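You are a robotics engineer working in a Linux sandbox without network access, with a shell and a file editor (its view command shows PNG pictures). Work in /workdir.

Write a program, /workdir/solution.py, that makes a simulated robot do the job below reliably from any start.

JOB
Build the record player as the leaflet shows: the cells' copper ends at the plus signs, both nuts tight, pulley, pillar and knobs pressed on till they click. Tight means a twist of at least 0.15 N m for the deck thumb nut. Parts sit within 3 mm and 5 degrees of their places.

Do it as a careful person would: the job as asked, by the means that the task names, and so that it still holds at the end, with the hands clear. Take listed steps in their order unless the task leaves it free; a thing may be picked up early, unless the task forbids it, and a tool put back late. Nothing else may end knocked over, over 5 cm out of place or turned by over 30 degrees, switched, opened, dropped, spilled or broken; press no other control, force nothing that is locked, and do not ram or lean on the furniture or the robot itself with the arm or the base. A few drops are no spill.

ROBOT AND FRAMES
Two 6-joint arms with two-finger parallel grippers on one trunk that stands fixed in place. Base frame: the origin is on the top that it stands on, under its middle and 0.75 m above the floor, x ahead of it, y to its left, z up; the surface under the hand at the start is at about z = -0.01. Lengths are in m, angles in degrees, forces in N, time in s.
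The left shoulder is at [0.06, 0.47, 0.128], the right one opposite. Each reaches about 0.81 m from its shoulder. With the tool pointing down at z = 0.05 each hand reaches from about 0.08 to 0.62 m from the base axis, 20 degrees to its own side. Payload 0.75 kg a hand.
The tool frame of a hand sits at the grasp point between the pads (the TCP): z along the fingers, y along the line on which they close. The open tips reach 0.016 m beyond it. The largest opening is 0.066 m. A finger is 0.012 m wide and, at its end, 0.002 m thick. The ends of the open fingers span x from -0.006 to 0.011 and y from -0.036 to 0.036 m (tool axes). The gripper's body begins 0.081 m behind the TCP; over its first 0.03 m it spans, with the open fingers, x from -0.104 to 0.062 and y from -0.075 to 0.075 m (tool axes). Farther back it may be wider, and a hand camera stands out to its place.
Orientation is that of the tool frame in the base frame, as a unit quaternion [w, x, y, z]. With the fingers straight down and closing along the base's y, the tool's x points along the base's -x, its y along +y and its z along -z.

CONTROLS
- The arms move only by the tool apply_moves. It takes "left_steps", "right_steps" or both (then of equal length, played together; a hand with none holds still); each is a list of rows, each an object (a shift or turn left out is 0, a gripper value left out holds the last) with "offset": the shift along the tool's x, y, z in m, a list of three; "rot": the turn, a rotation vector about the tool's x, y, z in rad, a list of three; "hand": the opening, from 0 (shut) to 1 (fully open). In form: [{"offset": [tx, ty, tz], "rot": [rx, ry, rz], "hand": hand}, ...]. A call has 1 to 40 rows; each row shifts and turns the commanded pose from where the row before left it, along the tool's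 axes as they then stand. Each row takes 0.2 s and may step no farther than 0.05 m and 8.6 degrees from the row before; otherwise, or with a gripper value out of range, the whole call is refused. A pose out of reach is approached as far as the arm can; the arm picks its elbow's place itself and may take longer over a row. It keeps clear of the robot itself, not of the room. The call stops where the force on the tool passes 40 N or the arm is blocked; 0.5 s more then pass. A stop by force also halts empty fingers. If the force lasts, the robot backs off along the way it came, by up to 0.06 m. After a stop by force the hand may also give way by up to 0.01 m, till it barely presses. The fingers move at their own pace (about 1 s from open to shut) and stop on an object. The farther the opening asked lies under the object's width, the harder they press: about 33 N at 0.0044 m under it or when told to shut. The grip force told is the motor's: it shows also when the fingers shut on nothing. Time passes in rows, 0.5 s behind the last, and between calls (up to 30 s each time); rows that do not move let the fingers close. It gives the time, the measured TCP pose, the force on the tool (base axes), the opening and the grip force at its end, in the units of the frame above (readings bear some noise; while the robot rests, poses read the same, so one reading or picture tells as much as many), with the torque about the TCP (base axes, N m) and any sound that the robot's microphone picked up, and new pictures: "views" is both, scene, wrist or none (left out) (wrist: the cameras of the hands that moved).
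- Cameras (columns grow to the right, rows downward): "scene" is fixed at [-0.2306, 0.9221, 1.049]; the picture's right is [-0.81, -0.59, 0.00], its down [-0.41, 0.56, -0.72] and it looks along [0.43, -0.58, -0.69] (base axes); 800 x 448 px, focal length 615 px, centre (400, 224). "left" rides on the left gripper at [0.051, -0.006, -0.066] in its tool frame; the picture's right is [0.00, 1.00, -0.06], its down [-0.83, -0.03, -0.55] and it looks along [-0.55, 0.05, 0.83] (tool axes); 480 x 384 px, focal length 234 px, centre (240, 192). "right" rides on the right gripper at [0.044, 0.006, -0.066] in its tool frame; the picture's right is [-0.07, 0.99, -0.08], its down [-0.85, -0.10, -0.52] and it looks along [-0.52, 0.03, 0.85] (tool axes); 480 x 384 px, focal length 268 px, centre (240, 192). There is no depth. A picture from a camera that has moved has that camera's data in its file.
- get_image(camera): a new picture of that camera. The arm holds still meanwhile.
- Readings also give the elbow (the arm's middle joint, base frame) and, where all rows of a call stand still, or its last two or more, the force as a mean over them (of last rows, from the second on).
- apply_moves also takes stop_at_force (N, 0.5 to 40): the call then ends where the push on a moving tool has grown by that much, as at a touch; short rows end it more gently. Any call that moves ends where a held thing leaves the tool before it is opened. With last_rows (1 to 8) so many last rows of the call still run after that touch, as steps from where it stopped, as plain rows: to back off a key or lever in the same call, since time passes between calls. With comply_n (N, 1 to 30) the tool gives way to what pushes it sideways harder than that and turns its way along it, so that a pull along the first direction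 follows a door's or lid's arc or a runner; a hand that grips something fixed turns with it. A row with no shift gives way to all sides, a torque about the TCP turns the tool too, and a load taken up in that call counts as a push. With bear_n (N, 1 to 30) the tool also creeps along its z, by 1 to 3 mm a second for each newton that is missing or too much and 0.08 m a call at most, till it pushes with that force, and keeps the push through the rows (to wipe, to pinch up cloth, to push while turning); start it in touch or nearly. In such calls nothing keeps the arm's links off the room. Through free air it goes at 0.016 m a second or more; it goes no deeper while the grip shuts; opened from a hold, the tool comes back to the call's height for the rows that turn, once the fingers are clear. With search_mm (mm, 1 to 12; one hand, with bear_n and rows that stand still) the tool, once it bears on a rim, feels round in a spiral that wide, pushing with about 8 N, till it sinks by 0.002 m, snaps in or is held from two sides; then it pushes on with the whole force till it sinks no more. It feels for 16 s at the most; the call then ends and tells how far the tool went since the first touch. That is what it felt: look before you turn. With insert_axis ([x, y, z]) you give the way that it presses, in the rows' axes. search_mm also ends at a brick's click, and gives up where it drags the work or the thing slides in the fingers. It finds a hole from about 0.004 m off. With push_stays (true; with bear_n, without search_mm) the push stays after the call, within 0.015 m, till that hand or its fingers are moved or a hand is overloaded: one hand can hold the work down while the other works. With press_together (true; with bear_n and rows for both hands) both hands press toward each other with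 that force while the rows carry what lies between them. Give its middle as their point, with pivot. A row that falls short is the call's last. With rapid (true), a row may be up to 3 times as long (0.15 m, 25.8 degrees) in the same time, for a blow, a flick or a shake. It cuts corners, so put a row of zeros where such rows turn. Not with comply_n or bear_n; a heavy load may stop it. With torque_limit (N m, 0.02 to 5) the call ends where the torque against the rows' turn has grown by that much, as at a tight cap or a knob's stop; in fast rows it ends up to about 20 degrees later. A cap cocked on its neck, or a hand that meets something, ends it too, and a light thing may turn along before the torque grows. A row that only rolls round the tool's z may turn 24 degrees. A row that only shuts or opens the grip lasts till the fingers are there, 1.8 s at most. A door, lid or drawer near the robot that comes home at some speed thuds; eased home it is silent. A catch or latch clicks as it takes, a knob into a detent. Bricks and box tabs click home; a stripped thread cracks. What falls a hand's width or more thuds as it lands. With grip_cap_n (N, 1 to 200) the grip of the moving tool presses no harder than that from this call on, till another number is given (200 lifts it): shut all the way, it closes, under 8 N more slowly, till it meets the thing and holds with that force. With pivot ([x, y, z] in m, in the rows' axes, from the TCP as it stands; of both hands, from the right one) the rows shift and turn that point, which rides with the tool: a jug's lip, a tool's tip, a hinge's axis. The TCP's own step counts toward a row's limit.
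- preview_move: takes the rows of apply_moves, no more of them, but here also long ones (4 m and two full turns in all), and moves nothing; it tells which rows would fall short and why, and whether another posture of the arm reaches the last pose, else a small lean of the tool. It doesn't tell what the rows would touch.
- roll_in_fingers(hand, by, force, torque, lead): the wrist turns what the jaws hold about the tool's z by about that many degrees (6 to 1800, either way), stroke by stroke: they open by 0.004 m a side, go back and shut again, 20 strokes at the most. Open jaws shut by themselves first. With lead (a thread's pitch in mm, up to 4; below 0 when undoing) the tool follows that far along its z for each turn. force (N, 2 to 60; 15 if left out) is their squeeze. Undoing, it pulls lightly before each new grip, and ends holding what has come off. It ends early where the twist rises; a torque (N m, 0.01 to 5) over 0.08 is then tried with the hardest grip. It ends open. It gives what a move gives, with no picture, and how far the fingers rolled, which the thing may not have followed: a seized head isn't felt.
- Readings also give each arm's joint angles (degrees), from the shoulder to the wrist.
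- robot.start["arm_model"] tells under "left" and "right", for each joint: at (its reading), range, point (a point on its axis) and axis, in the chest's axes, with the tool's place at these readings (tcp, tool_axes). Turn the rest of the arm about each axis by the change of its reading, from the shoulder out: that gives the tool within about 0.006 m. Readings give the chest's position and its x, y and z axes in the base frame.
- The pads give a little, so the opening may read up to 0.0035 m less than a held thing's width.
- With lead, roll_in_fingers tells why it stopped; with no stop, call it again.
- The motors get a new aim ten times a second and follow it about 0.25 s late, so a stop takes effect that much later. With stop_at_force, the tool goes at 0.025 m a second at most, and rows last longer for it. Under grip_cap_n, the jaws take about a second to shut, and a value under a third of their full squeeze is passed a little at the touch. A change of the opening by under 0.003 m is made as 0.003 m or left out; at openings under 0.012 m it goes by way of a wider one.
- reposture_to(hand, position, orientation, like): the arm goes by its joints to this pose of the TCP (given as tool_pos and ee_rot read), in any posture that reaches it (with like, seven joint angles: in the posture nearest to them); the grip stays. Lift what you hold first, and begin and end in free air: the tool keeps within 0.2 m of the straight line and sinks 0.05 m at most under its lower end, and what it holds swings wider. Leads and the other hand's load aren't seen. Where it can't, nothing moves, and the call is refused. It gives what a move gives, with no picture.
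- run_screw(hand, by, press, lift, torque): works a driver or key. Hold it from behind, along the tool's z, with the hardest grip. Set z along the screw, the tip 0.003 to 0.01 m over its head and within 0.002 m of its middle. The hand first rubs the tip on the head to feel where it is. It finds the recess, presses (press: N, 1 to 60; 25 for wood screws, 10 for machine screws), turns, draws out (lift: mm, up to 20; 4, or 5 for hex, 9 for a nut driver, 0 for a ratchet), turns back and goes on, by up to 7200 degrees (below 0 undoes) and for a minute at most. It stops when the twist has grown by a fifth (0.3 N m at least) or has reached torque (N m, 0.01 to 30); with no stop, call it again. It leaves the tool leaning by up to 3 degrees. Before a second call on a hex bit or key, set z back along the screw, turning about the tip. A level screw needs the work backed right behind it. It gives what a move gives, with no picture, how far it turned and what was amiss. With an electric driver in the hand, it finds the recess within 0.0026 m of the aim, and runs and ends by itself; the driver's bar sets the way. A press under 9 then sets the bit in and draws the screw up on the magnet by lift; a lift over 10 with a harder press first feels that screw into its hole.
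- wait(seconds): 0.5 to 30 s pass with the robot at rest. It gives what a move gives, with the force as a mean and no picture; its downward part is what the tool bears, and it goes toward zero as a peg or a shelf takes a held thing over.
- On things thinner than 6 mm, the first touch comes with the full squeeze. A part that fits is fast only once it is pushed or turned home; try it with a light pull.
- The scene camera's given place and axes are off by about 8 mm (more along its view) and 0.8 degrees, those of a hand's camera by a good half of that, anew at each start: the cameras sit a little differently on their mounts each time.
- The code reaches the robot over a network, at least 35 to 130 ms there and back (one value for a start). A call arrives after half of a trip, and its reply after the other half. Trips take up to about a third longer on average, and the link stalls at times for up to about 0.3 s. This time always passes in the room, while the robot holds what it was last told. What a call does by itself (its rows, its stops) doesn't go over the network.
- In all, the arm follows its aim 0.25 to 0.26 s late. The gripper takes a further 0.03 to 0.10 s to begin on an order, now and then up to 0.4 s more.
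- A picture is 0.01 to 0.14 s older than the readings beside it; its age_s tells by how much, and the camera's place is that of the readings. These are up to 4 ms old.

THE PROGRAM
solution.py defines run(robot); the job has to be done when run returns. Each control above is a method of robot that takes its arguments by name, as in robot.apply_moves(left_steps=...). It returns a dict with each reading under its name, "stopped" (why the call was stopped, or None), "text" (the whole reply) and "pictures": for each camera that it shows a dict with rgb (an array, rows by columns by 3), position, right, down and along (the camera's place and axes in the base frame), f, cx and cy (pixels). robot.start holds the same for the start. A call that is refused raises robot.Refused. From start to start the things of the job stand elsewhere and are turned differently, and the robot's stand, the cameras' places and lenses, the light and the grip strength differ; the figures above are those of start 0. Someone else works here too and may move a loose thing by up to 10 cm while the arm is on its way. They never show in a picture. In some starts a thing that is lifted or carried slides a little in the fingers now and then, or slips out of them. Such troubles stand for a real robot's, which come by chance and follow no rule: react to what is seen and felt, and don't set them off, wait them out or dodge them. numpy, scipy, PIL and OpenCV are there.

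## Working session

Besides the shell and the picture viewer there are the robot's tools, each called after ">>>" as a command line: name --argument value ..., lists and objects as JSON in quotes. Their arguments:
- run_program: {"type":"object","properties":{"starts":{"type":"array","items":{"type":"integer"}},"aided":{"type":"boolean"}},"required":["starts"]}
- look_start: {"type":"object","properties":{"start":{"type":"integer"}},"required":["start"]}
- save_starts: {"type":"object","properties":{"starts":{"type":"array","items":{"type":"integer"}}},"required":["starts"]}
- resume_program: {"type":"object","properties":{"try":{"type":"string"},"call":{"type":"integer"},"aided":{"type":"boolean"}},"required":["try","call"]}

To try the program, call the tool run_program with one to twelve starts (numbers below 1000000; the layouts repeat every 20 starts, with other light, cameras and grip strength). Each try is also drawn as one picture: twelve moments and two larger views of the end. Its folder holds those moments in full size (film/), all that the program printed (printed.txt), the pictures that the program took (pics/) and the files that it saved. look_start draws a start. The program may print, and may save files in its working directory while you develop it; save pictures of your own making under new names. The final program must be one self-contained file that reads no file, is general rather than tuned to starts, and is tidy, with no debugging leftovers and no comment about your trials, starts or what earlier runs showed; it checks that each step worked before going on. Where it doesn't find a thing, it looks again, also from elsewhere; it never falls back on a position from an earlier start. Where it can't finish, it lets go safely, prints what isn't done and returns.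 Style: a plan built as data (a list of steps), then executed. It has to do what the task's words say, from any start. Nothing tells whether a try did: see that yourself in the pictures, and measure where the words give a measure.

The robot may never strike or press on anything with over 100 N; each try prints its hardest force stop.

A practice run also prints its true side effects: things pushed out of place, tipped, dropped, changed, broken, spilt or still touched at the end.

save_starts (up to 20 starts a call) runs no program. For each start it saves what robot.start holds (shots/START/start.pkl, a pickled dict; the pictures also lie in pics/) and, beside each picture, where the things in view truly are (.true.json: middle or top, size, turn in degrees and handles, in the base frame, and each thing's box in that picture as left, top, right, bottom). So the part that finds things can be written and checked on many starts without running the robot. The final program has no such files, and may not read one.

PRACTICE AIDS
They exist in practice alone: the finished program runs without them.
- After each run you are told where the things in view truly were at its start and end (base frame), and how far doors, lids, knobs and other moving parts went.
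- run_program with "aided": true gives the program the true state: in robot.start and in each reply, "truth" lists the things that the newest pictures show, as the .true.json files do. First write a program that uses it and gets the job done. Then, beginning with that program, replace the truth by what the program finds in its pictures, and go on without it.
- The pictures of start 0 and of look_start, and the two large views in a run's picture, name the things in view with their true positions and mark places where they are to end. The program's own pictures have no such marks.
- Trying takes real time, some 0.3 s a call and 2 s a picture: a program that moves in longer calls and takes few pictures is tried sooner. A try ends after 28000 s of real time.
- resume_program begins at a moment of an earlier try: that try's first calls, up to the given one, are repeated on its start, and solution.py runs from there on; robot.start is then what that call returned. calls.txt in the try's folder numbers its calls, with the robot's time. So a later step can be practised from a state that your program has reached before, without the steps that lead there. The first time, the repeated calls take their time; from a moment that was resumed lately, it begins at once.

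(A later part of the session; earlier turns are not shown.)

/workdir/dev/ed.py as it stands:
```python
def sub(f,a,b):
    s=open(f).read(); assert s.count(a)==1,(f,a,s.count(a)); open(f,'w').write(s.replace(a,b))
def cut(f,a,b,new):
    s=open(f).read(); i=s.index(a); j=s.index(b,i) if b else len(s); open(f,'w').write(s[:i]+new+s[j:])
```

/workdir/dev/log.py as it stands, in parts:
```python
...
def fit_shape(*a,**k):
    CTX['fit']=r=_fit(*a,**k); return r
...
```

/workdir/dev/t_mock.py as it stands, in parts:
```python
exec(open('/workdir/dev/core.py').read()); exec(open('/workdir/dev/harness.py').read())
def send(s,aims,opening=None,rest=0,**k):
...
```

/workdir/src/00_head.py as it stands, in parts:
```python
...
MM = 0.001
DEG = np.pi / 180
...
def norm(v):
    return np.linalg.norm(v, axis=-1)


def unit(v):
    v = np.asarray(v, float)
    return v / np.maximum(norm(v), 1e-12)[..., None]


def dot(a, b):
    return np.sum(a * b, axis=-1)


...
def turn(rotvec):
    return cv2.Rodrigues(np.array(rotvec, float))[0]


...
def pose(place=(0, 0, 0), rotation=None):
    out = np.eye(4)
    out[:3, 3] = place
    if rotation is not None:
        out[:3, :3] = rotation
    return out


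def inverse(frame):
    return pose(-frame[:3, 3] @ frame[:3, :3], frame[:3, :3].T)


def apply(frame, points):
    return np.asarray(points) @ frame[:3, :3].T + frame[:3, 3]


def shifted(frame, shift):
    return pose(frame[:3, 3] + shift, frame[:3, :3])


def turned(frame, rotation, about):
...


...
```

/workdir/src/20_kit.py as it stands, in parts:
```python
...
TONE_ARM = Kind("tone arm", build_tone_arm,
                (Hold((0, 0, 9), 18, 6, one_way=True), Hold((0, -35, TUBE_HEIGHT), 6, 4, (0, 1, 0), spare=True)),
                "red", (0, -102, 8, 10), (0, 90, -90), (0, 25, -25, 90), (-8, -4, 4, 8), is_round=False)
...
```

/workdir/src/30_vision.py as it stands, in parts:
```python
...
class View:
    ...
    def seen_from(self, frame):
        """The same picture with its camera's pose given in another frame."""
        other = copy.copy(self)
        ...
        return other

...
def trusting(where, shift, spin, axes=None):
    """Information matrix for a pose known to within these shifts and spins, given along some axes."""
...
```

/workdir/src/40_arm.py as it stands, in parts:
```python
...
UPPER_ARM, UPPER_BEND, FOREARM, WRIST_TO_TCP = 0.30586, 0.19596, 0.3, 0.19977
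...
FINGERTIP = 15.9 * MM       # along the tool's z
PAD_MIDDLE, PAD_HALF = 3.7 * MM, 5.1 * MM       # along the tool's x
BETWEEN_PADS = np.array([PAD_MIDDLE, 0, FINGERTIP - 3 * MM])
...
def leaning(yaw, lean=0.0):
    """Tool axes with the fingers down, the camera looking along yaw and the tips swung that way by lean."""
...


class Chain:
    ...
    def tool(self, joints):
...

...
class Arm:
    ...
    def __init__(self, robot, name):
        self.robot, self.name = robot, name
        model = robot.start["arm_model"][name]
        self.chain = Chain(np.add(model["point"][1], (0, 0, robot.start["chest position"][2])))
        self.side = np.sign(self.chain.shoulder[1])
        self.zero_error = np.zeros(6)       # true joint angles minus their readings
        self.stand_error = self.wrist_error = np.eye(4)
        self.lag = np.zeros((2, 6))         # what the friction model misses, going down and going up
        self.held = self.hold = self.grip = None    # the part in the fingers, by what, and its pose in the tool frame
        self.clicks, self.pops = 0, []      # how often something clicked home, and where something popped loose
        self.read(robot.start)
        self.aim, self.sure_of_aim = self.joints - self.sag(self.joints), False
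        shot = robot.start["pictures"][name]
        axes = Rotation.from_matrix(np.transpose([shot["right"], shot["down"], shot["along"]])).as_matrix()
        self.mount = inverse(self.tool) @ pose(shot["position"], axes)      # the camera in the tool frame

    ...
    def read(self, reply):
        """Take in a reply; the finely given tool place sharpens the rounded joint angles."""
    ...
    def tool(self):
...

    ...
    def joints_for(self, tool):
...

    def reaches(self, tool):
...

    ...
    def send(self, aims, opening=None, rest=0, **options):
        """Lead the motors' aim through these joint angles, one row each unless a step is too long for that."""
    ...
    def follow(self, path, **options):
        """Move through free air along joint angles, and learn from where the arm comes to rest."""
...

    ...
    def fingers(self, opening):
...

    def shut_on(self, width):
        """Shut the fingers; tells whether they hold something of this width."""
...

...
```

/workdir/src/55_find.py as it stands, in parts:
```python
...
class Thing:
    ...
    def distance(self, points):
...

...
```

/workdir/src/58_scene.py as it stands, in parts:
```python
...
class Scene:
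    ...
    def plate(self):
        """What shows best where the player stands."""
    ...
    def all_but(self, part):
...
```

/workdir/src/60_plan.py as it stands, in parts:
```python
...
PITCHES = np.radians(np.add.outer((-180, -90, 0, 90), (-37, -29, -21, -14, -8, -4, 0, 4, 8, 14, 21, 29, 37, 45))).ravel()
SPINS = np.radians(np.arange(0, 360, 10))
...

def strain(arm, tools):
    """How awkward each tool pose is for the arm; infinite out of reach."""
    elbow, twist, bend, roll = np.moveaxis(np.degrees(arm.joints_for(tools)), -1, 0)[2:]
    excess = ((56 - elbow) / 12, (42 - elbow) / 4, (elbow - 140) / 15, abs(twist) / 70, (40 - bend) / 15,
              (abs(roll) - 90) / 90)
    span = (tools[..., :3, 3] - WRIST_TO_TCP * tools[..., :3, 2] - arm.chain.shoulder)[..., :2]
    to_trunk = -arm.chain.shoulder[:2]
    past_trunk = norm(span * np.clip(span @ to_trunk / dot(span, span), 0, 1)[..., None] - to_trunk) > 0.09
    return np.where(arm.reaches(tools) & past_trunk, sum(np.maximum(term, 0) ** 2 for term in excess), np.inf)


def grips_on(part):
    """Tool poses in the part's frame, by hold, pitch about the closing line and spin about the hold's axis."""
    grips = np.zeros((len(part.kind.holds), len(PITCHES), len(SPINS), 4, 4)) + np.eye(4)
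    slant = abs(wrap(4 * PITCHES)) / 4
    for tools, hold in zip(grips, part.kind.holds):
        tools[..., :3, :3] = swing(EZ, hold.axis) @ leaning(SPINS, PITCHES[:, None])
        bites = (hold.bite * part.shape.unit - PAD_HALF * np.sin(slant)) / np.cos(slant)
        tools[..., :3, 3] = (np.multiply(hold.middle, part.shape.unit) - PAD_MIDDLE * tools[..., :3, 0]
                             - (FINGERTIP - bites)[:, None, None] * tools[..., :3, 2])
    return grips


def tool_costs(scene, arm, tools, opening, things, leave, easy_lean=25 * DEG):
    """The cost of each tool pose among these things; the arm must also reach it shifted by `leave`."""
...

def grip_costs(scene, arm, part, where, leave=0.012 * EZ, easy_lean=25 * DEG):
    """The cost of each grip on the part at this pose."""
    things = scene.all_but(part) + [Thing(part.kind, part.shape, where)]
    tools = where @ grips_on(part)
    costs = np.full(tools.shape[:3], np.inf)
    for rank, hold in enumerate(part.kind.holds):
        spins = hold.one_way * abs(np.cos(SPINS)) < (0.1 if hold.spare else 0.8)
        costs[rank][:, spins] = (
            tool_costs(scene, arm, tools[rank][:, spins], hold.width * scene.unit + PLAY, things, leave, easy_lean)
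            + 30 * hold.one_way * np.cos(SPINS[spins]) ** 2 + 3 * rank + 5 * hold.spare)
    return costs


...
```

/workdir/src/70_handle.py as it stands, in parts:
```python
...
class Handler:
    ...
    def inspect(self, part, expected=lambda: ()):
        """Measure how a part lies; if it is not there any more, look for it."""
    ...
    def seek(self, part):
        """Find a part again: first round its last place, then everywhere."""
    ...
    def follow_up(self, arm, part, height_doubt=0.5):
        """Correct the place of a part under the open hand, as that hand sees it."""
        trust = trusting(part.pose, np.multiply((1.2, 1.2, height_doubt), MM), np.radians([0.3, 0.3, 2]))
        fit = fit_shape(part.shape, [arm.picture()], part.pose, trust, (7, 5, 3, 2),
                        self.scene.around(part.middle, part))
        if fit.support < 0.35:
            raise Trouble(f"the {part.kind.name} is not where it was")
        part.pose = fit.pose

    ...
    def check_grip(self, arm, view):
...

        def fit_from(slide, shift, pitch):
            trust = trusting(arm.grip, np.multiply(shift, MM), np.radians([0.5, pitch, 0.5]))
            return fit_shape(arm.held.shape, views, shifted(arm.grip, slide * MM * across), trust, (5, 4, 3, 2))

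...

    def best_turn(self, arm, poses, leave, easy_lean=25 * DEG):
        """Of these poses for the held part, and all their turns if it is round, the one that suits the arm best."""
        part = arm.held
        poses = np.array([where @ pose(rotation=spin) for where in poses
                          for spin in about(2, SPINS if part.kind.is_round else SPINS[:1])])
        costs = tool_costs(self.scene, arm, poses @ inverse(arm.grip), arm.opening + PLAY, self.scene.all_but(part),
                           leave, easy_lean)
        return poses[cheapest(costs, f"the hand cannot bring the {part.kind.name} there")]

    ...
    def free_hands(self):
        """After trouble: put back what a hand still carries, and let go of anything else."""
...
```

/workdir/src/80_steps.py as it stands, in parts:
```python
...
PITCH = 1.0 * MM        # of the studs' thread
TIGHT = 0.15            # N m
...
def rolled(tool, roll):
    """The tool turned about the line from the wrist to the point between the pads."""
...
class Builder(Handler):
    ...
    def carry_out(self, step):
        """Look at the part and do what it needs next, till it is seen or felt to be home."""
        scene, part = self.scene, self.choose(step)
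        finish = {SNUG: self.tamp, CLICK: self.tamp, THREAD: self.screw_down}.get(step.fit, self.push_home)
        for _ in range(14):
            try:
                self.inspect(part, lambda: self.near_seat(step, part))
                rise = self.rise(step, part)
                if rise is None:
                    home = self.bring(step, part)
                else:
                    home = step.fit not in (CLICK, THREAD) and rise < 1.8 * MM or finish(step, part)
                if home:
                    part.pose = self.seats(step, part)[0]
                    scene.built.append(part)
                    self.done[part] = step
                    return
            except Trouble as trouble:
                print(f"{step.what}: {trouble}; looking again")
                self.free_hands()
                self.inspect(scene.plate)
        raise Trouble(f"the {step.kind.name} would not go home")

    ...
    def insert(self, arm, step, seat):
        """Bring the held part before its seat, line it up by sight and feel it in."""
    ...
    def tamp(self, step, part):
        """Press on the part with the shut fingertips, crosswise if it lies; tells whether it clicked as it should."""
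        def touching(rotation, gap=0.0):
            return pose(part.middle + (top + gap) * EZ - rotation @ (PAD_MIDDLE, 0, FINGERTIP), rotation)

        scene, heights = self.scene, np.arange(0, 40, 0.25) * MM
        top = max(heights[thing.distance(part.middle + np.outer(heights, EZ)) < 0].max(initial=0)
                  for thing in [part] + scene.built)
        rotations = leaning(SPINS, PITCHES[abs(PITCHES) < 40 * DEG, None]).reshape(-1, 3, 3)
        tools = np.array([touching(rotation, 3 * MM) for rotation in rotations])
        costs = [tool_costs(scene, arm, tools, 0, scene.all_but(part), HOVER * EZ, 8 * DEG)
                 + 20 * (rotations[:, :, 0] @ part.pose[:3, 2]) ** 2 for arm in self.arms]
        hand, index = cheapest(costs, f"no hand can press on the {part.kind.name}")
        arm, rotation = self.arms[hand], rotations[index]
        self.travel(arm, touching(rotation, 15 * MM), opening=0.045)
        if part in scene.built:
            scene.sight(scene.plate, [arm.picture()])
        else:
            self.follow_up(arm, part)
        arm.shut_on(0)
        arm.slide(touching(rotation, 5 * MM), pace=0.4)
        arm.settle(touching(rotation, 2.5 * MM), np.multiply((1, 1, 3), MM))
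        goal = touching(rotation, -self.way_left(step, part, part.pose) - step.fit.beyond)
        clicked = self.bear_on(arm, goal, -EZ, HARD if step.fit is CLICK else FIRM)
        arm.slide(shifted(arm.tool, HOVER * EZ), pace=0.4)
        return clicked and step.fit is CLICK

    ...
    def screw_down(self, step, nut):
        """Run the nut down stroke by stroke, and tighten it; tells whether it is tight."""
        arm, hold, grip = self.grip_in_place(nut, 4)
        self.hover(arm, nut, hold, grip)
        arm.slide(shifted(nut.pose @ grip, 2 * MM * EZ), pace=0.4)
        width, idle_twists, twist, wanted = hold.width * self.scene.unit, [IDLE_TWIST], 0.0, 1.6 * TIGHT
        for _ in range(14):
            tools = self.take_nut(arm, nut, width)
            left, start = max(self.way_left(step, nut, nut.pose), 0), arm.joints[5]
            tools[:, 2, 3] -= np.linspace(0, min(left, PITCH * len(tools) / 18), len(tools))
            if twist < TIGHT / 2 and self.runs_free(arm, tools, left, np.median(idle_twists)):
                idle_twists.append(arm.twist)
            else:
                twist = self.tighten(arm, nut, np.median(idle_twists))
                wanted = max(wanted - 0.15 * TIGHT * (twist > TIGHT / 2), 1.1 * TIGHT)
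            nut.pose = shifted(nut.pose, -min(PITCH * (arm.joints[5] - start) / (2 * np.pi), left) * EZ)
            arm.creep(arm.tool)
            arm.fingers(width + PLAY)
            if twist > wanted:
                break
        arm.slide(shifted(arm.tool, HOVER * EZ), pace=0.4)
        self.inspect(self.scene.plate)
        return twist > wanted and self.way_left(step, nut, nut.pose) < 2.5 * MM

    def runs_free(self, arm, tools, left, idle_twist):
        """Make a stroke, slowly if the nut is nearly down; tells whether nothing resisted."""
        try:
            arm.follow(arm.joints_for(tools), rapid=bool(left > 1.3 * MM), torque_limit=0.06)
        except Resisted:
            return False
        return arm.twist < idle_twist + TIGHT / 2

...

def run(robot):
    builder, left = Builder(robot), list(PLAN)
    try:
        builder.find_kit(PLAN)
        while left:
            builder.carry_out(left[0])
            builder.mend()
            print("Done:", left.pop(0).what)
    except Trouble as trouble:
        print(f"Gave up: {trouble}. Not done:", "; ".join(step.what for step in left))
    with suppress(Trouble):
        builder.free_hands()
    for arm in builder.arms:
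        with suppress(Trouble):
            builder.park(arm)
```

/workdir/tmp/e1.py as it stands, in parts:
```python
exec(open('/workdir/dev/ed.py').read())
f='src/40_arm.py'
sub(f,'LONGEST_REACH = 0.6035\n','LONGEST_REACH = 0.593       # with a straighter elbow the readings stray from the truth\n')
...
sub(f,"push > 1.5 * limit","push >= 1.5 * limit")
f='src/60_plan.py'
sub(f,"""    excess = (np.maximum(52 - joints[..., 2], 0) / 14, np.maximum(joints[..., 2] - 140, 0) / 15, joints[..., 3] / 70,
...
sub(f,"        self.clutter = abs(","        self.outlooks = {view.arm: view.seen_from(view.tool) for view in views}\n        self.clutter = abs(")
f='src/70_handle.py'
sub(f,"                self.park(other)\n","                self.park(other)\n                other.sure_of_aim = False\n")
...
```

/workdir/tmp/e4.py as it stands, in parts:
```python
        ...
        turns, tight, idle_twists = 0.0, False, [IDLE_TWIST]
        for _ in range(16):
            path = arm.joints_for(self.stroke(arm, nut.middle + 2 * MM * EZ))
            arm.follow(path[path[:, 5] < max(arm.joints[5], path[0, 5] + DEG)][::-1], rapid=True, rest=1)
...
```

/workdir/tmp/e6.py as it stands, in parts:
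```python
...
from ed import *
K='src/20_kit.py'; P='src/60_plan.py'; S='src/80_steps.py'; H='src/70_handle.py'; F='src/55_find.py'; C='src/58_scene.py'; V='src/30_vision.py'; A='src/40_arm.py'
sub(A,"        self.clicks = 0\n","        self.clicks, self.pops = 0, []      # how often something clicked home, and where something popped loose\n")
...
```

```bash
cd /workdir; cat dev/ed.py; cat > tmp/e2.py <<'EOF'
import sys; sys.path.insert(0,'/workdir/dev')
from ed import *
S='src/80_steps.py'; H='src/70_handle.py'; P='src/60_plan.py'; A='src/40_arm.py'
# nuts
sub(S,'''            if twist < TIGHT / 2 and self.runs_free(arm, tools, left, np.median(idle_twists)):
                idle_twists.append(arm.twist)
            else:
                twist = self.tighten(arm, nut, np.median(idle_twists))
''','''            if left > 2 * PITCH and twist < TIGHT / 2 and self.runs_free(arm, tools, np.median(idle_twists)):
                idle_twists.append(arm.twist)
            else:
                twist = self.tighten(arm, nut, arm.joints_for(tools[-1])[5], np.median(idle_twists), twist > TIGHT / 2)
''')
cut(S,'    def runs_free(','def run(robot):','''    def runs_free(self, arm, tools, idle_twist):
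        """Make a quick stroke; tells whether nothing resisted."""
        try:
            arm.follow(arm.joints_for(tools), rapid=True, torque_limit=0.06)
        except Resisted:
            return False
        return arm.twist < idle_twist + TIGHT / 2

    def tighten(self, arm, nut, last_roll, idle_twist, is_down):
        """Turn on step by step, finely once the nut is down, while the pads stay on it; returns the twist it took."""
        twists, fine_steps = [0.0, 0.0], 0
        while fine_steps < 18 and np.mean(sorted(twists)[-2:]) < 1.7 * TIGHT and arm.aim[5] < last_roll:
            roll = (2.5 if is_down else 6) * DEG
            aim = shifted(rolled(arm.chain.tool(arm.aim), roll), -PITCH * roll / (2 * np.pi) * EZ)
            arm.send([arm.chain.joints(aim)])
            twists.append(arm.twist - idle_twist)
            fine_steps, is_down = fine_steps + is_down, is_down or twists[-1] > TIGHT / 2
            if abs(apply(inverse(arm.tool), nut.middle)[0] - PAD_MIDDLE) > 0.6 * PAD_HALF:
                break
        return np.mean(sorted(twists)[-2:])


''')
sub(S,'''        for _ in range(14):
            tools = self.take_nut''','''        for _ in range(16):
            tools = self.take_nut''')
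# tamp
cut(S,'        """Press on the part with the shut fingertips','        rotations = leaning(SPINS, PITCHES[','''        """Press on the part with a fingertip on each side of its middle; tells whether it clicked as it should."""
        def touching(rotation, gap=0.0):
            lowest = PAD_MIDDLE - 0.9 * PAD_HALF * np.clip(rotation[2, 0] / (4 * DEG), -1, 1) * abs(part.pose[2, 2])
            return pose(part.middle + (top + gap) * EZ - rotation @ (lowest, 0, FINGERTIP), rotation)

        scene, heights = self.scene, np.arange(0, 40, 0.25) * MM
        opening = 0.45 * part.kind.holds[0].width * scene.unit
        column = part.middle + opening / 2 * scene.plate.pose[:3, 0] + np.outer(heights, EZ)
        top = max(heights[thing.distance(column) < 0].max(initial=0) for thing in [part] + scene.built)
''')
sub(S,'''tool_costs(scene, arm, tools, 0, scene.all_but(part)''','''tool_costs(scene, arm, tools, opening, scene.all_but(part)''')
sub(S,'''        arm.shut_on(0)
''','''        arm.fingers(opening)
''')
# setbacks
sub(S,'''        for _ in range(14):
            try:
                self.inspect(part, lambda''','''        troubles = 0
        for _ in range(14):
            try:
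                if troubles >= 2:
                    troubles = 0
                    self.seek(part)
                self.inspect(part, lambda''')
sub(S,'''                self.free_hands()
                self.inspect(scene.plate)
''','''                troubles += 1
                for arm in self.arms:
                    arm.setbacks.append(arm.joints)
                self.free_hands()
                self.inspect(scene.plate)
''')
sub(S,'''                    self.done[part] = step
                    return
''','''                    self.done[part] = step
                    for arm in self.arms:
                        arm.setbacks.clear()
                    return
''')
sub(A,'''        self.read(robot.start)
''','''        self.setbacks = []                  # joint angles at which the present step went wrong
        self.read(robot.start)
''')
cut(P,'def strain(','def grips_on','''def strain(arm, tools):
    """How awkward each tool pose is for the arm, or how like one that has just failed; infinite out of reach."""
    joints = arm.joints_for(tools)
    elbow, twist, bend, roll = np.moveaxis(np.degrees(joints), -1, 0)[2:]
    excess = ((56 - elbow) / 12, (42 - elbow) / 4, (elbow - 140) / 15, abs(twist) / 70, (40 - bend) / 15,
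              (abs(roll) - 90) / 90)
    cost = sum(np.maximum(term, 0) ** 2 for term in excess)
    cost += sum(1.5 * np.exp(-(norm(joints - failed) / (30 * DEG)) ** 2) for failed in arm.setbacks)
    span = (tools[..., :3, 3] - WRIST_TO_TCP * tools[..., :3, 2] - arm.chain.shoulder)[..., :2]
    to_trunk = -arm.chain.shoulder[:2]
    past_trunk = norm(span * np.clip(span @ to_trunk / dot(span, span), 0, 1)[..., None] - to_trunk) > 0.09
    return np.where(arm.reaches(tools) & past_trunk, cost, np.inf)


''')
sub(P,'def grip_costs(scene, arm, part, where, leave=0.012 * EZ,','def grip_costs(scene, arm, part, where, leave=0.02 * EZ,')
# grips
cut(H,'        def fit_from(slide, shift, pitch):','    def best_turn','''        def fit_from(start, shift, spin):
            trust = trusting(arm.grip, np.multiply(shift, MM), np.radians(spin))
            return fit_shape(arm.held.shape, views, start, trust, (5, 4, 3, 2))

        views, across = [view.seen_from(view.tool)], unit(np.cross(EY, BETWEEN_PADS - arm.mount[:3, 3]))
        steady = fit_from(arm.grip, (1, 0.2, 0.3), (0.5, 1, 0.5))
        fits = [fit_from(shifted(arm.grip, slide * MM * across), (2, 0.2, 2), (0.5, 3, 0.5))
                for slide in (-7, -4.5, -2, 2, 4.5, 7)]
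        fits = [fit for fit in fits if abs((fit.pose - arm.grip)[:3, 3] @ across) > 1.5 * MM]
        if not arm.held.kind.is_round:
            fits += [fit_from(turned(arm.grip, turn(axis * spin * DEG), BETWEEN_PADS), (2, 0.2, 1), (0.5, 3, 3))
                     for axis in (EY, EZ) for spin in (-10, -6, -3, 3, 6, 10)]
        arm.grip = max([steady] + fits, key=lambda fit: fit.support + 0.1 * (fit is steady)).pose

''')
sub(H,'        if fit.support < 0.35:','        if fit.support < (0.2 if part.kind is TONE_ARM else 0.35):')
EOF
python3 tmp/e2.py && bash dev/build.sh dev/harness.py dev/log.py full.py && (time python3 dev/t_mock.py 4) 2>&1 | tail -30; cat dev/t_route.py | head -50
```

```text
def sub(f,a,b):
    s=open(f).read(); assert s.count(a)==1,(f,a,s.count(a)); open(f,'w').write(s.replace(a,b))
def cut(f,a,b,new):
    s=open(f).read(); i=s.index(a); j=s.index(b,i) if b else len(s); open(f,'w').write(s[:i]+new+s[j:])
speaker in its ring 1; motor in its ring 1; first cell, copper end at the plus sign 1; second cell, copper end at the plus sign 1; deck over the studs 1; Traceback (most recent call last):
  File "/workdir/dev/t_mock.py", line 16, in <module>
    for s in PLAN[:6]+PLAN[7:]: t=time.time(); b.carry_out(s); print(s.what,'%.0f'%(time.time()-t),end='; ')
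                                               ~~~~~~~~~~~^^^
  File "/workdir/src/80_steps.py", line 140, in carry_out
    raise Trouble(f"the {step.kind.name} would not go home")
Trouble: the nut would not go home

real	0m17.867s
user	0m17.114s
sys	0m0.530s
exec(open('/workdir/dev/core.py').read()); exec(open('/workdir/dev/harness.py').read())
class Dry(Builder):
    def pick(s,arm,part,hold,grip):
        arm.held,arm.grip,arm.opening=part,inverse(grip),hold.width*s.scene.unit-.0015; s.s+='%s%d'%(arm.name[0],angle((part.pose@grip)[:3,2],-EZ)/DEG+.5)
    def to(s,arm,w): s.s+='>%d'%(angle((w@inverse(arm.grip))[:3,2],-EZ)/DEG+.5); arm.held.pose=w; arm.held=None
    def put_down(s,arm,w): s.to(arm,s.best_turn(arm,[w],.012*EZ))
    def insert(s,arm,step,w): s.to(arm,w)
    def press(s,*a): return True
for st in map(int,sys.argv[1:]):
    rb=FakeRobot(st); b=Dry.__new__(Dry); b.arms=A=[Arm(rb,h) for h in HANDS]; sc=b.scene=restore(A,pickle.load(open(f'/workdir/tmp/scene{st}.pkl','rb'))); o=[]; t0=time.time()
    for step in PLAN:
        if not [p for p in sc.parts if p.kind is step.kind and p not in sc.built]: continue
        part=b.choose(step); b.s=''
        try:
            for k in range(4):
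                if b.bring(step,part): break
            if step.fit is THREAD: a,h,g=b.grip_in_place(part,4); b.s+='(%s%d)'%(a.name[0],angle((part.pose@g)[:3,2],-EZ)/DEG+.5)
        except Trouble as e: b.s+='!!'
        for a in A: a.held=None
        part.pose=b.seats(step,part)[0]; sc.built.append(part)
        if b.s[1:]!='0>0': o.append(step.kind.name[:3]+':'+b.s)
    print(st,'%ds'%(time.time()-t0),*o)
```

```bash
cd /workdir; cat dev/t_mock.py; grep -n "class Mock" -A28 dev/*.py | cut -c1-220 | head -50; cat dev/both.sh
```

```text
exec(open('/workdir/dev/core.py').read()); exec(open('/workdir/dev/harness.py').read())
def send(s,aims,opening=None,rest=0,**k):
    if len(aims): s.aim=np.array(aims[-1]); s.joints=s.aim+s.sag(s.aim)
    if opening is not None: s.opening=opening or 0.06
    s.torque=np.array([0,0,.5]) if 'torque_limit' in k and not k['rapid'] else s.torque
Arm.send=send; Arm.confirm_aim=lambda s:0; Arm.picture=lambda s:None; Arm.shut_on=lambda s,w:setattr(s,'opening',w) or True
Handler.follow_up=lambda *a:0; Handler.check_grip=lambda *a:0; Scene.sight=lambda *a,**k:True; Scene.measure=lambda *a:True
_t=Builder.tamp
def tamp(s,st,p): _t(s,st,p); return True
Builder.tamp=tamp
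_p=Builder.press
def press(s,arm,st):
    p=arm.held; r=_p(s,arm,st); p.pose=shifted(s.seats(st,p)[0],(0 if st.fit is LOOSE else .005)*EZ); return r
Builder.press=press
st=int(sys.argv[1]); b=Builder(FakeRobot(st)); b.scene=restore(b.arms,pickle.load(open(f'/workdir/tmp/scene{st}.pkl','rb')))
for s in PLAN[:6]+PLAN[7:]: t=time.time(); b.carry_out(s); print(s.what,'%.0f'%(time.time()-t),end='; ')
b.arms[0].pops.append(b.arms[1].tool[:3,3]); b.mend()
export OMP_NUM_THREADS=1 OPENBLAS_NUM_THREADS=1; cd /workdir
python3 $1 0 1 2 3 4 6 > tmp/o1 2>&1 & python3 $1 9 12 13 14 16 18 > tmp/o2 2>&1; wait; cat tmp/o1 tmp/o2
```

```bash
cd /workdir; time bash dev/both.sh dev/t_route.py
```

```text
0 45s spe:r14>14 mot:l21>21 cel:l4>4 nut:r0>0(r0) nut:r0>0l0>0(l0) pil:r30>29r37>53 pul:l21>21 kno:r14>14 kno:r8>8 idl:l37>37 pla:r0>0l21>21 ton:l20>45r25>8r29>30 cou:l29>36
1 30s dec:l4>4 nut:r0>0(r0) nut:r0>0l0>0(l0) kno:r8>8 kno:r21>21 idl:r4>4 pla:r14>14 ton:r21>20 cou:l0>0r0>1
2 26s spe:r4>4 mot:r14>14 cel:l8>8 cel:l12>4 dec:l14>14 nut:r0>0(r0) nut:r0>0l8>8(l4) pil:r23>21r45>45 pul:r14>14 kno:r4>4 idl:r21>21 pla:r21>21 ton:r4>5 cou:r8>14
3 23s mot:r14>14 nut:r0>0(r0) nut:r4>4l0>0(l0) pil:r8>8 pul:r14>14 kno:r4>4 kno:r4>4 idl:r21>21 pla:r21>21 ton:r8>9 cou:l4>4r45>46
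4 12s spe:r8>8 mot:r14>14 cel:l8>8 dec:l14>14 nut:r0>0(r0) nut:r0>0l8>8(l4) pil:r4>4 pul:r14>14 idl:r21>21 pla:r21>21 ton:r21>22 cou:r4>11
6 12s spe:r4>4 mot:r14>14 cel:l14>14 cel:l4>4 dec:l21>21 nut:r0>0(r0) nut:r3>37l4>4(l0) pil:r4>4 pul:r14>14 kno:r4>4 kno:r4>4 idl:r14>14 pla:r14>14 ton:r4>5 cou:r14>15
9 13s spe:r8>8 cel:l8>8 cel:l10>0 dec:l4>4 nut:r0>0(r0) nut:r0>0l8>8(l4) pil:r4>4 kno:r21>21 idl:r4>4 pla:r14>14 ton:r4>5 cou:r0>1
12 19s mot:r8>8 cel:l8>8 dec:l8>8 nut:r0>0(r0) nut:r0>0l4>4(l0) pil:r4>4 pul:r8>8 kno:r4>4 kno:r37>53 idl:r14>14 pla:r20>21 ton:r0>1 cou:r8>9
13 12s mot:r8>8 cel:l4>4 dec:l8>8 nut:r0>0(r0) nut:r8>8l0>0(l0) pil:r4>4 pul:r14>14 kno:r4>4 idl:r14>14 pla:r14>14 ton:r16>22 cou:r8>9
14 15s nut:r0>0(r0) nut:r0>0l0>0(l0) kno:r8>8 idl:r4>4 pla:r14>14 ton:r0>1 cou:r8>7
16 32s spe:r4>4 mot:r4>4 cel:l8>8 dec:l8>8 nut:r0>0(r0) nut:r0>0l8>8(l4) pil:r4>8r45>45 pul:r8>8 kno:r45>45 idl:r14>14 pla:r21>21 ton:r4>5 cou:r4>5
18 40s spe:r29>29l8>8 mot:r14>14 cel:r15>4 cel:l0>0r21>21 dec:l45>45 nut:r0>0l8>8(l4) nut:r0>0(r0) pil:r21>21 pul:r14>14 kno:r4>4r45>45 kno:r8>8l14>14 idl:r8>8 pla:r14>14 ton:l8>9 cou:l0>0l0>1
real	2m30.968s
user	4m43.243s
sys	0m0.834s
```

```bash
cd /workdir; sed -i "s/    s.torque=np.array(\[0,0,.5\]) if 'torque_limit' in k and not k\['rapid'\] else s.torque/    s.torque=np.array([0,0,.5]) if len(aims)==1 and not k else s.torque/" dev/t_mock.py; python3 dev/t_mock.py 4; echo; export OMP_NUM_THREADS=1 OPENBLAS_NUM_THREADS=1; python3 dev/t_route.py 5 7 8 10 > tmp/o1 2>&1 & python3 dev/t_route.py 11 15 17 19 > tmp/o2 2>&1; wait; cat tmp/o1 tmp/o2; cat dev/core.py | cut -c1-200; cat dev/brief.py
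```

```text
speaker in its ring 1; motor in its ring 1; first cell, copper end at the plus sign 1; second cell, copper end at the plus sign 1; deck over the studs 1; first nut tight 2; pillar pressed in 1; pulley pressed on 1; first knob pressed on 1; second knob pressed on 1; idler on its pin 1; platter on its boss 1; tone arm on the pillar and in its rest 1; counterweight on the tone arm 1; 
5 13s mot:r14>14 cel:l8>8 cel:l4>4 dec:l21>21 nut:r0>0(r0) nut:r0>0l8>8(l4) pil:r4>4 pul:r14>14 kno:r4>4 idl:r14>14 pla:r21>21 ton:r4>5 cou:r14>15
7 14s spe:r14>14 mot:r29>29 nut:r0>0(r0) nut:r0>0l0>0(l0) pil:r21>21 pul:r29>29 kno:r8>8 kno:r4>4 idl:r29>29 pla:r37>37 ton:r21>22 cou:r29>32
8 13s mot:r4>4 cel:l8>8 dec:l21>21 nut:r0>0(r0) nut:r4>4l4>4(l0) pul:r8>8 kno:r4>4 kno:r4>4 idl:r8>8 pla:r12>14 ton:r0>1 cou:r8>9
10 17s mot:r14>14 cel:l4>4 dec:l8>8 nut:r0>0(r0) nut:r0>0l4>4(l0) pil:r8>8 pul:r14>14 kno:r38>53 kno:r4>4 idl:r21>21 pla:r21>21 ton:r8>9 cou:r8>14
11 20s mot:r14>14 cel:l4>4 nut:r0>0(r0) nut:r0>0l0>0(l0) pil:r8>8 pul:r14>14 kno:r4>4 kno:r8>8 idl:r21>21 pla:r29>29 ton:r8>9 cou:l11>4r8>14
15 18s mot:r14>14 cel:l14>14 dec:l14>14 nut:r0>0(r0) nut:r0>0l8>8(l8) pil:r38>53 pul:r14>14 kno:r8>8 idl:r21>21 pla:r21>21 ton:r8>9 cou:r14>15
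17 13s mot:r14>14 cel:l8>8 cel:l12>8 dec:l14>14 nut:r0>0(r0) nut:r0>0l4>4(l0) pil:r8>8 pul:r14>14 kno:r8>8 idl:r14>14 pla:r21>21 ton:r4>5 cou:r14>15
19 24s spe:r8>8 mot:r14>14 cel:l8>8 dec:l8>8 nut:r0>0(r0) nut:r0>0l8>8(l4) pil:r37>53 pul:r14>14 kno:r4>4 idl:r21>21 pla:r29>29 ton:r14>15 cou:l0>0r8>14
import glob,sys,pickle,json,time,os
sys.path[:0]=['/workdir/tmp']
from mont import mont
for f in sorted(glob.glob('/workdir/src/*.py')): exec(compile(open(f).read(),f,'exec'),globals())
np.set_printoptions(precision=2,suppress=True,linewidth=200)
def truth(st):
    seen={}
    for c in ['scene','left','right']:
        for t in json.load(open(f'/workdir/shots/{st%20}/pics/000_{c}.true.json'))['things']: seen[(t['name'],tuple(t['centre']))]=t
    return list(seen.values())
def overlay(view,items,size=None,k=2,flip=True,pad=1.25,others=(),dots=True):
    pts=[]
    for sh,T in items:
        i,p,n,w=visible_outline(view,sh,T,others); pts.append(view.project(apply(T,p)))
    H,W=view.rgb.shape[:2]
    if size and len(pts[0]):
        lo,hi=pts[0].min(0),pts[0].max(0); c=(lo+hi)/2; k=size/((hi-lo).max()*pad+6); out=(size,size)
    elif size: c=np.array([W-1,H-1])/2; k=size/W; out=(size,size)
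    else: c=np.array([W-1,H-1])/2; out=(int(W*k),int(H*k))
    s=-k if flip else k; o=(np.array(out)-1)/2-s*c
    src=view.rgb[...,::-1].copy(); src[...,0]=np.where(view.free>0,src[...,0],src[...,0]//2+60)
    im=cv2.warpAffine(src,np.array([[s,0,o[0]],[0,s,o[1]]]),out,flags=cv2.INTER_CUBIC)
    for P,col in zip(pts if dots else [],itertools.cycle([(0,255,0),(255,0,255),(255,255,0),(0,128,255)])):
        for u in P*s+o: cv2.circle(im,tuple((u*16).astype(int)),14,col,-1,cv2.LINE_AA,4)
    return im
class FakeRobot:
    def __init__(s,st): s.start=pickle.load(open(f'/workdir/shots/{st}/start.pkl','rb'))
def load_survey(st):
    rb=FakeRobot(st); arms={h:Arm(rb,h) for h in HANDS}; views=[]
    f=sorted(glob.glob(f'/workdir/runs/*_start{st}/survey.pkl'))[-1]
    for h,q,o,p,t in pickle.load(open(f,'rb')):
        a=arms[h]; a.joints,a.opening=q,o
        v=HandView(a,p); v.given=pose(p['position'],np.transpose([p['right'],p['down'],p['along']])); views.append(v)
    return rb,arms,views
def load_cal(st):
    rb,arms,views=load_survey(st); c,pts=pickle.load(open(f'/workdir/tmp/cal{st}.pkl','rb'))
    for h in HANDS: arms[h].zero_error,arms[h].mount=c[h]
    for v in views: v.place()
    return rb,arms,views,pts
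def ortho(views,z,step=.0015,x=(.68,0),y=(.56,-.56),far=.45):
    g=np.stack(np.meshgrid(np.arange(*x,-step),np.arange(*y,-step),[z],indexing='ij'),-1)[:,:,0].astype(np.float32); S=[]
    for v in views:
        u=v.project(g); im=sample(v.rgb,u).astype(np.float16); im[(lookup(v.free,u)==0)|(norm(g-v.pose[:3,3])>far)]=np.nan; S.append(im)
    S=np.sort(np.array(S),0); n=np.isfinite(S).sum(0)
    return np.nan_to_num(np.take_along_axis(S,(n//2)[None],0)[0]).astype(np.uint8)[...,::-1].copy()
NAMES={'record player case':CASE,'deck plate':DECK,'turntable motor':MOTOR,'small loudspeaker':SPEAKER,'baby cell':CELL,'idler wheel':IDLER,'turntable platter':PLATTER,'tone arm':TONE_ARM,'counterweig
def truth_map(T,case):
    c=[t for t in T if t['name']=='record player case'][0]
    return case@inverse(pose(np.r_[c['centre'][:2],c['foot_top_z'][0]],turn(EZ*c['yaw']*DEG)))
def records(f):
    out=[]
    with open(f,'rb') as h:
        while True:
            try: out.append(pickle.load(h))
            except EOFError: return out
def as_view(r):
    v=View(r['rgb'],r['f'],(240,192),r['pose']); v.free=r['free']; return v
KN={k.name:k for k in KINDS+(CASE,DECK)}
def misfits(views,plates):
    out=[]
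    for v in views:
        o=[]
        for th in plates:
            i,p,n,w=visible_outline(v,th.shape,th.pose,[x for x in plates[:2] if x is not th],5)
            if len(p)>8:
                off,cl=find_edges(v,v.project(apply(th.pose,p)),n,5); o.append((n,off,cl*w))
        x=np.zeros(2)
        if o:
            n,off,w=(np.concatenate(c) for c in zip(*o))
            for k in range(6):
                W=w/(1+((off-n@x)/1)**2)**2; x=np.linalg.solve(n.T@(n*W[:,None])+np.eye(2)*.3,n.T@(W*off))
        out.append(norm(x))
    return np.array(out)
import sys,re,glob
# brief.py run [starts...] : one line a start, only what was out of the ordinary
run=sys.argv[1]; lo=0
for d in sorted(glob.glob(f'/workdir/runs/{run}_start*'),key=lambda d:int(d.split('start')[1])):
    st=d.split('start')[1]
    if sys.argv[2:] and st not in sys.argv[2:]: continue
    try: L=open(d+'/out.txt').read().splitlines()
    except OSError: print(st,'no log'); continue
    out=[]; cur=['pre']; n=0
    for l in L+['STEP 99']:
        s=l.strip(); w=s.split()
        if not w: continue
        if w[0]=='STEP':
            if cur[1:]: out.append(cur[0]+':'+','.join(cur[1:]))
            cur=[w[1]]; n=0
        elif w[0]=='measure':
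            m=re.search(r'(FAILED)? ?([\d.]+) moved \[(.*)\] tilt (\d+) pic (\d+)',s); mv=max(abs(float(x)) for x in m[3].split()[:2])
            if m[1]: cur.append(f'FAIL {w[1]} {m[2]}#{m[5]}')
            elif float(m[2])<.38 or mv>4 or 4<int(m[4])%90<86: cur.append(f'{w[1][:4]} {m[2]} mv{mv:.0f} t{m[4]}#{m[5]}')
        elif w[0]=='find_again': cur.append('seek '+s.split(' ',2)[2].replace('moved ','').replace(' pic ','#'))
        elif w[0]=='picked':
            n+=1
            if int(w[3])>30 or n>1: cur.append(f'pick{w[1][0]}{w[3]}')
        elif w[0]=='put': n-=1; cur.append('put') if cur[0] not in'56' else 0
        elif w[0]=='IN' and int(w[2])>2: cur.append('p'+w[2])
        elif w[0]=='NOT': cur.append('NOTIN')
        elif w[0]=='tighten': cur.append('T'+w[1][1:])
        elif w[0]=='bore' and float(w[1])>=30 and 'click' not in s and cur[0] not in('2','3'): cur.append('noclick')
        elif w[0]=='TEXT' and ('heard' in s or 'stopped' in s) and 'torque grew' not in s and not (s.endswith('heard: snap') and cur[0] in('7','8','9','10')): cur.append(re.sub(r'stopped in.*hand\): ','',s[5:])[:45])
        elif w[0]=='>>' and 'Done' not in s: cur.append('!'+s.split(': ',1)[-1].replace('; looking again','')[:70])
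        elif w[0] in('END','TROUBLE','FINAL'): cur.append(s)
    s=' | '.join(out); print(f'[{st}]',s[:1100])
```

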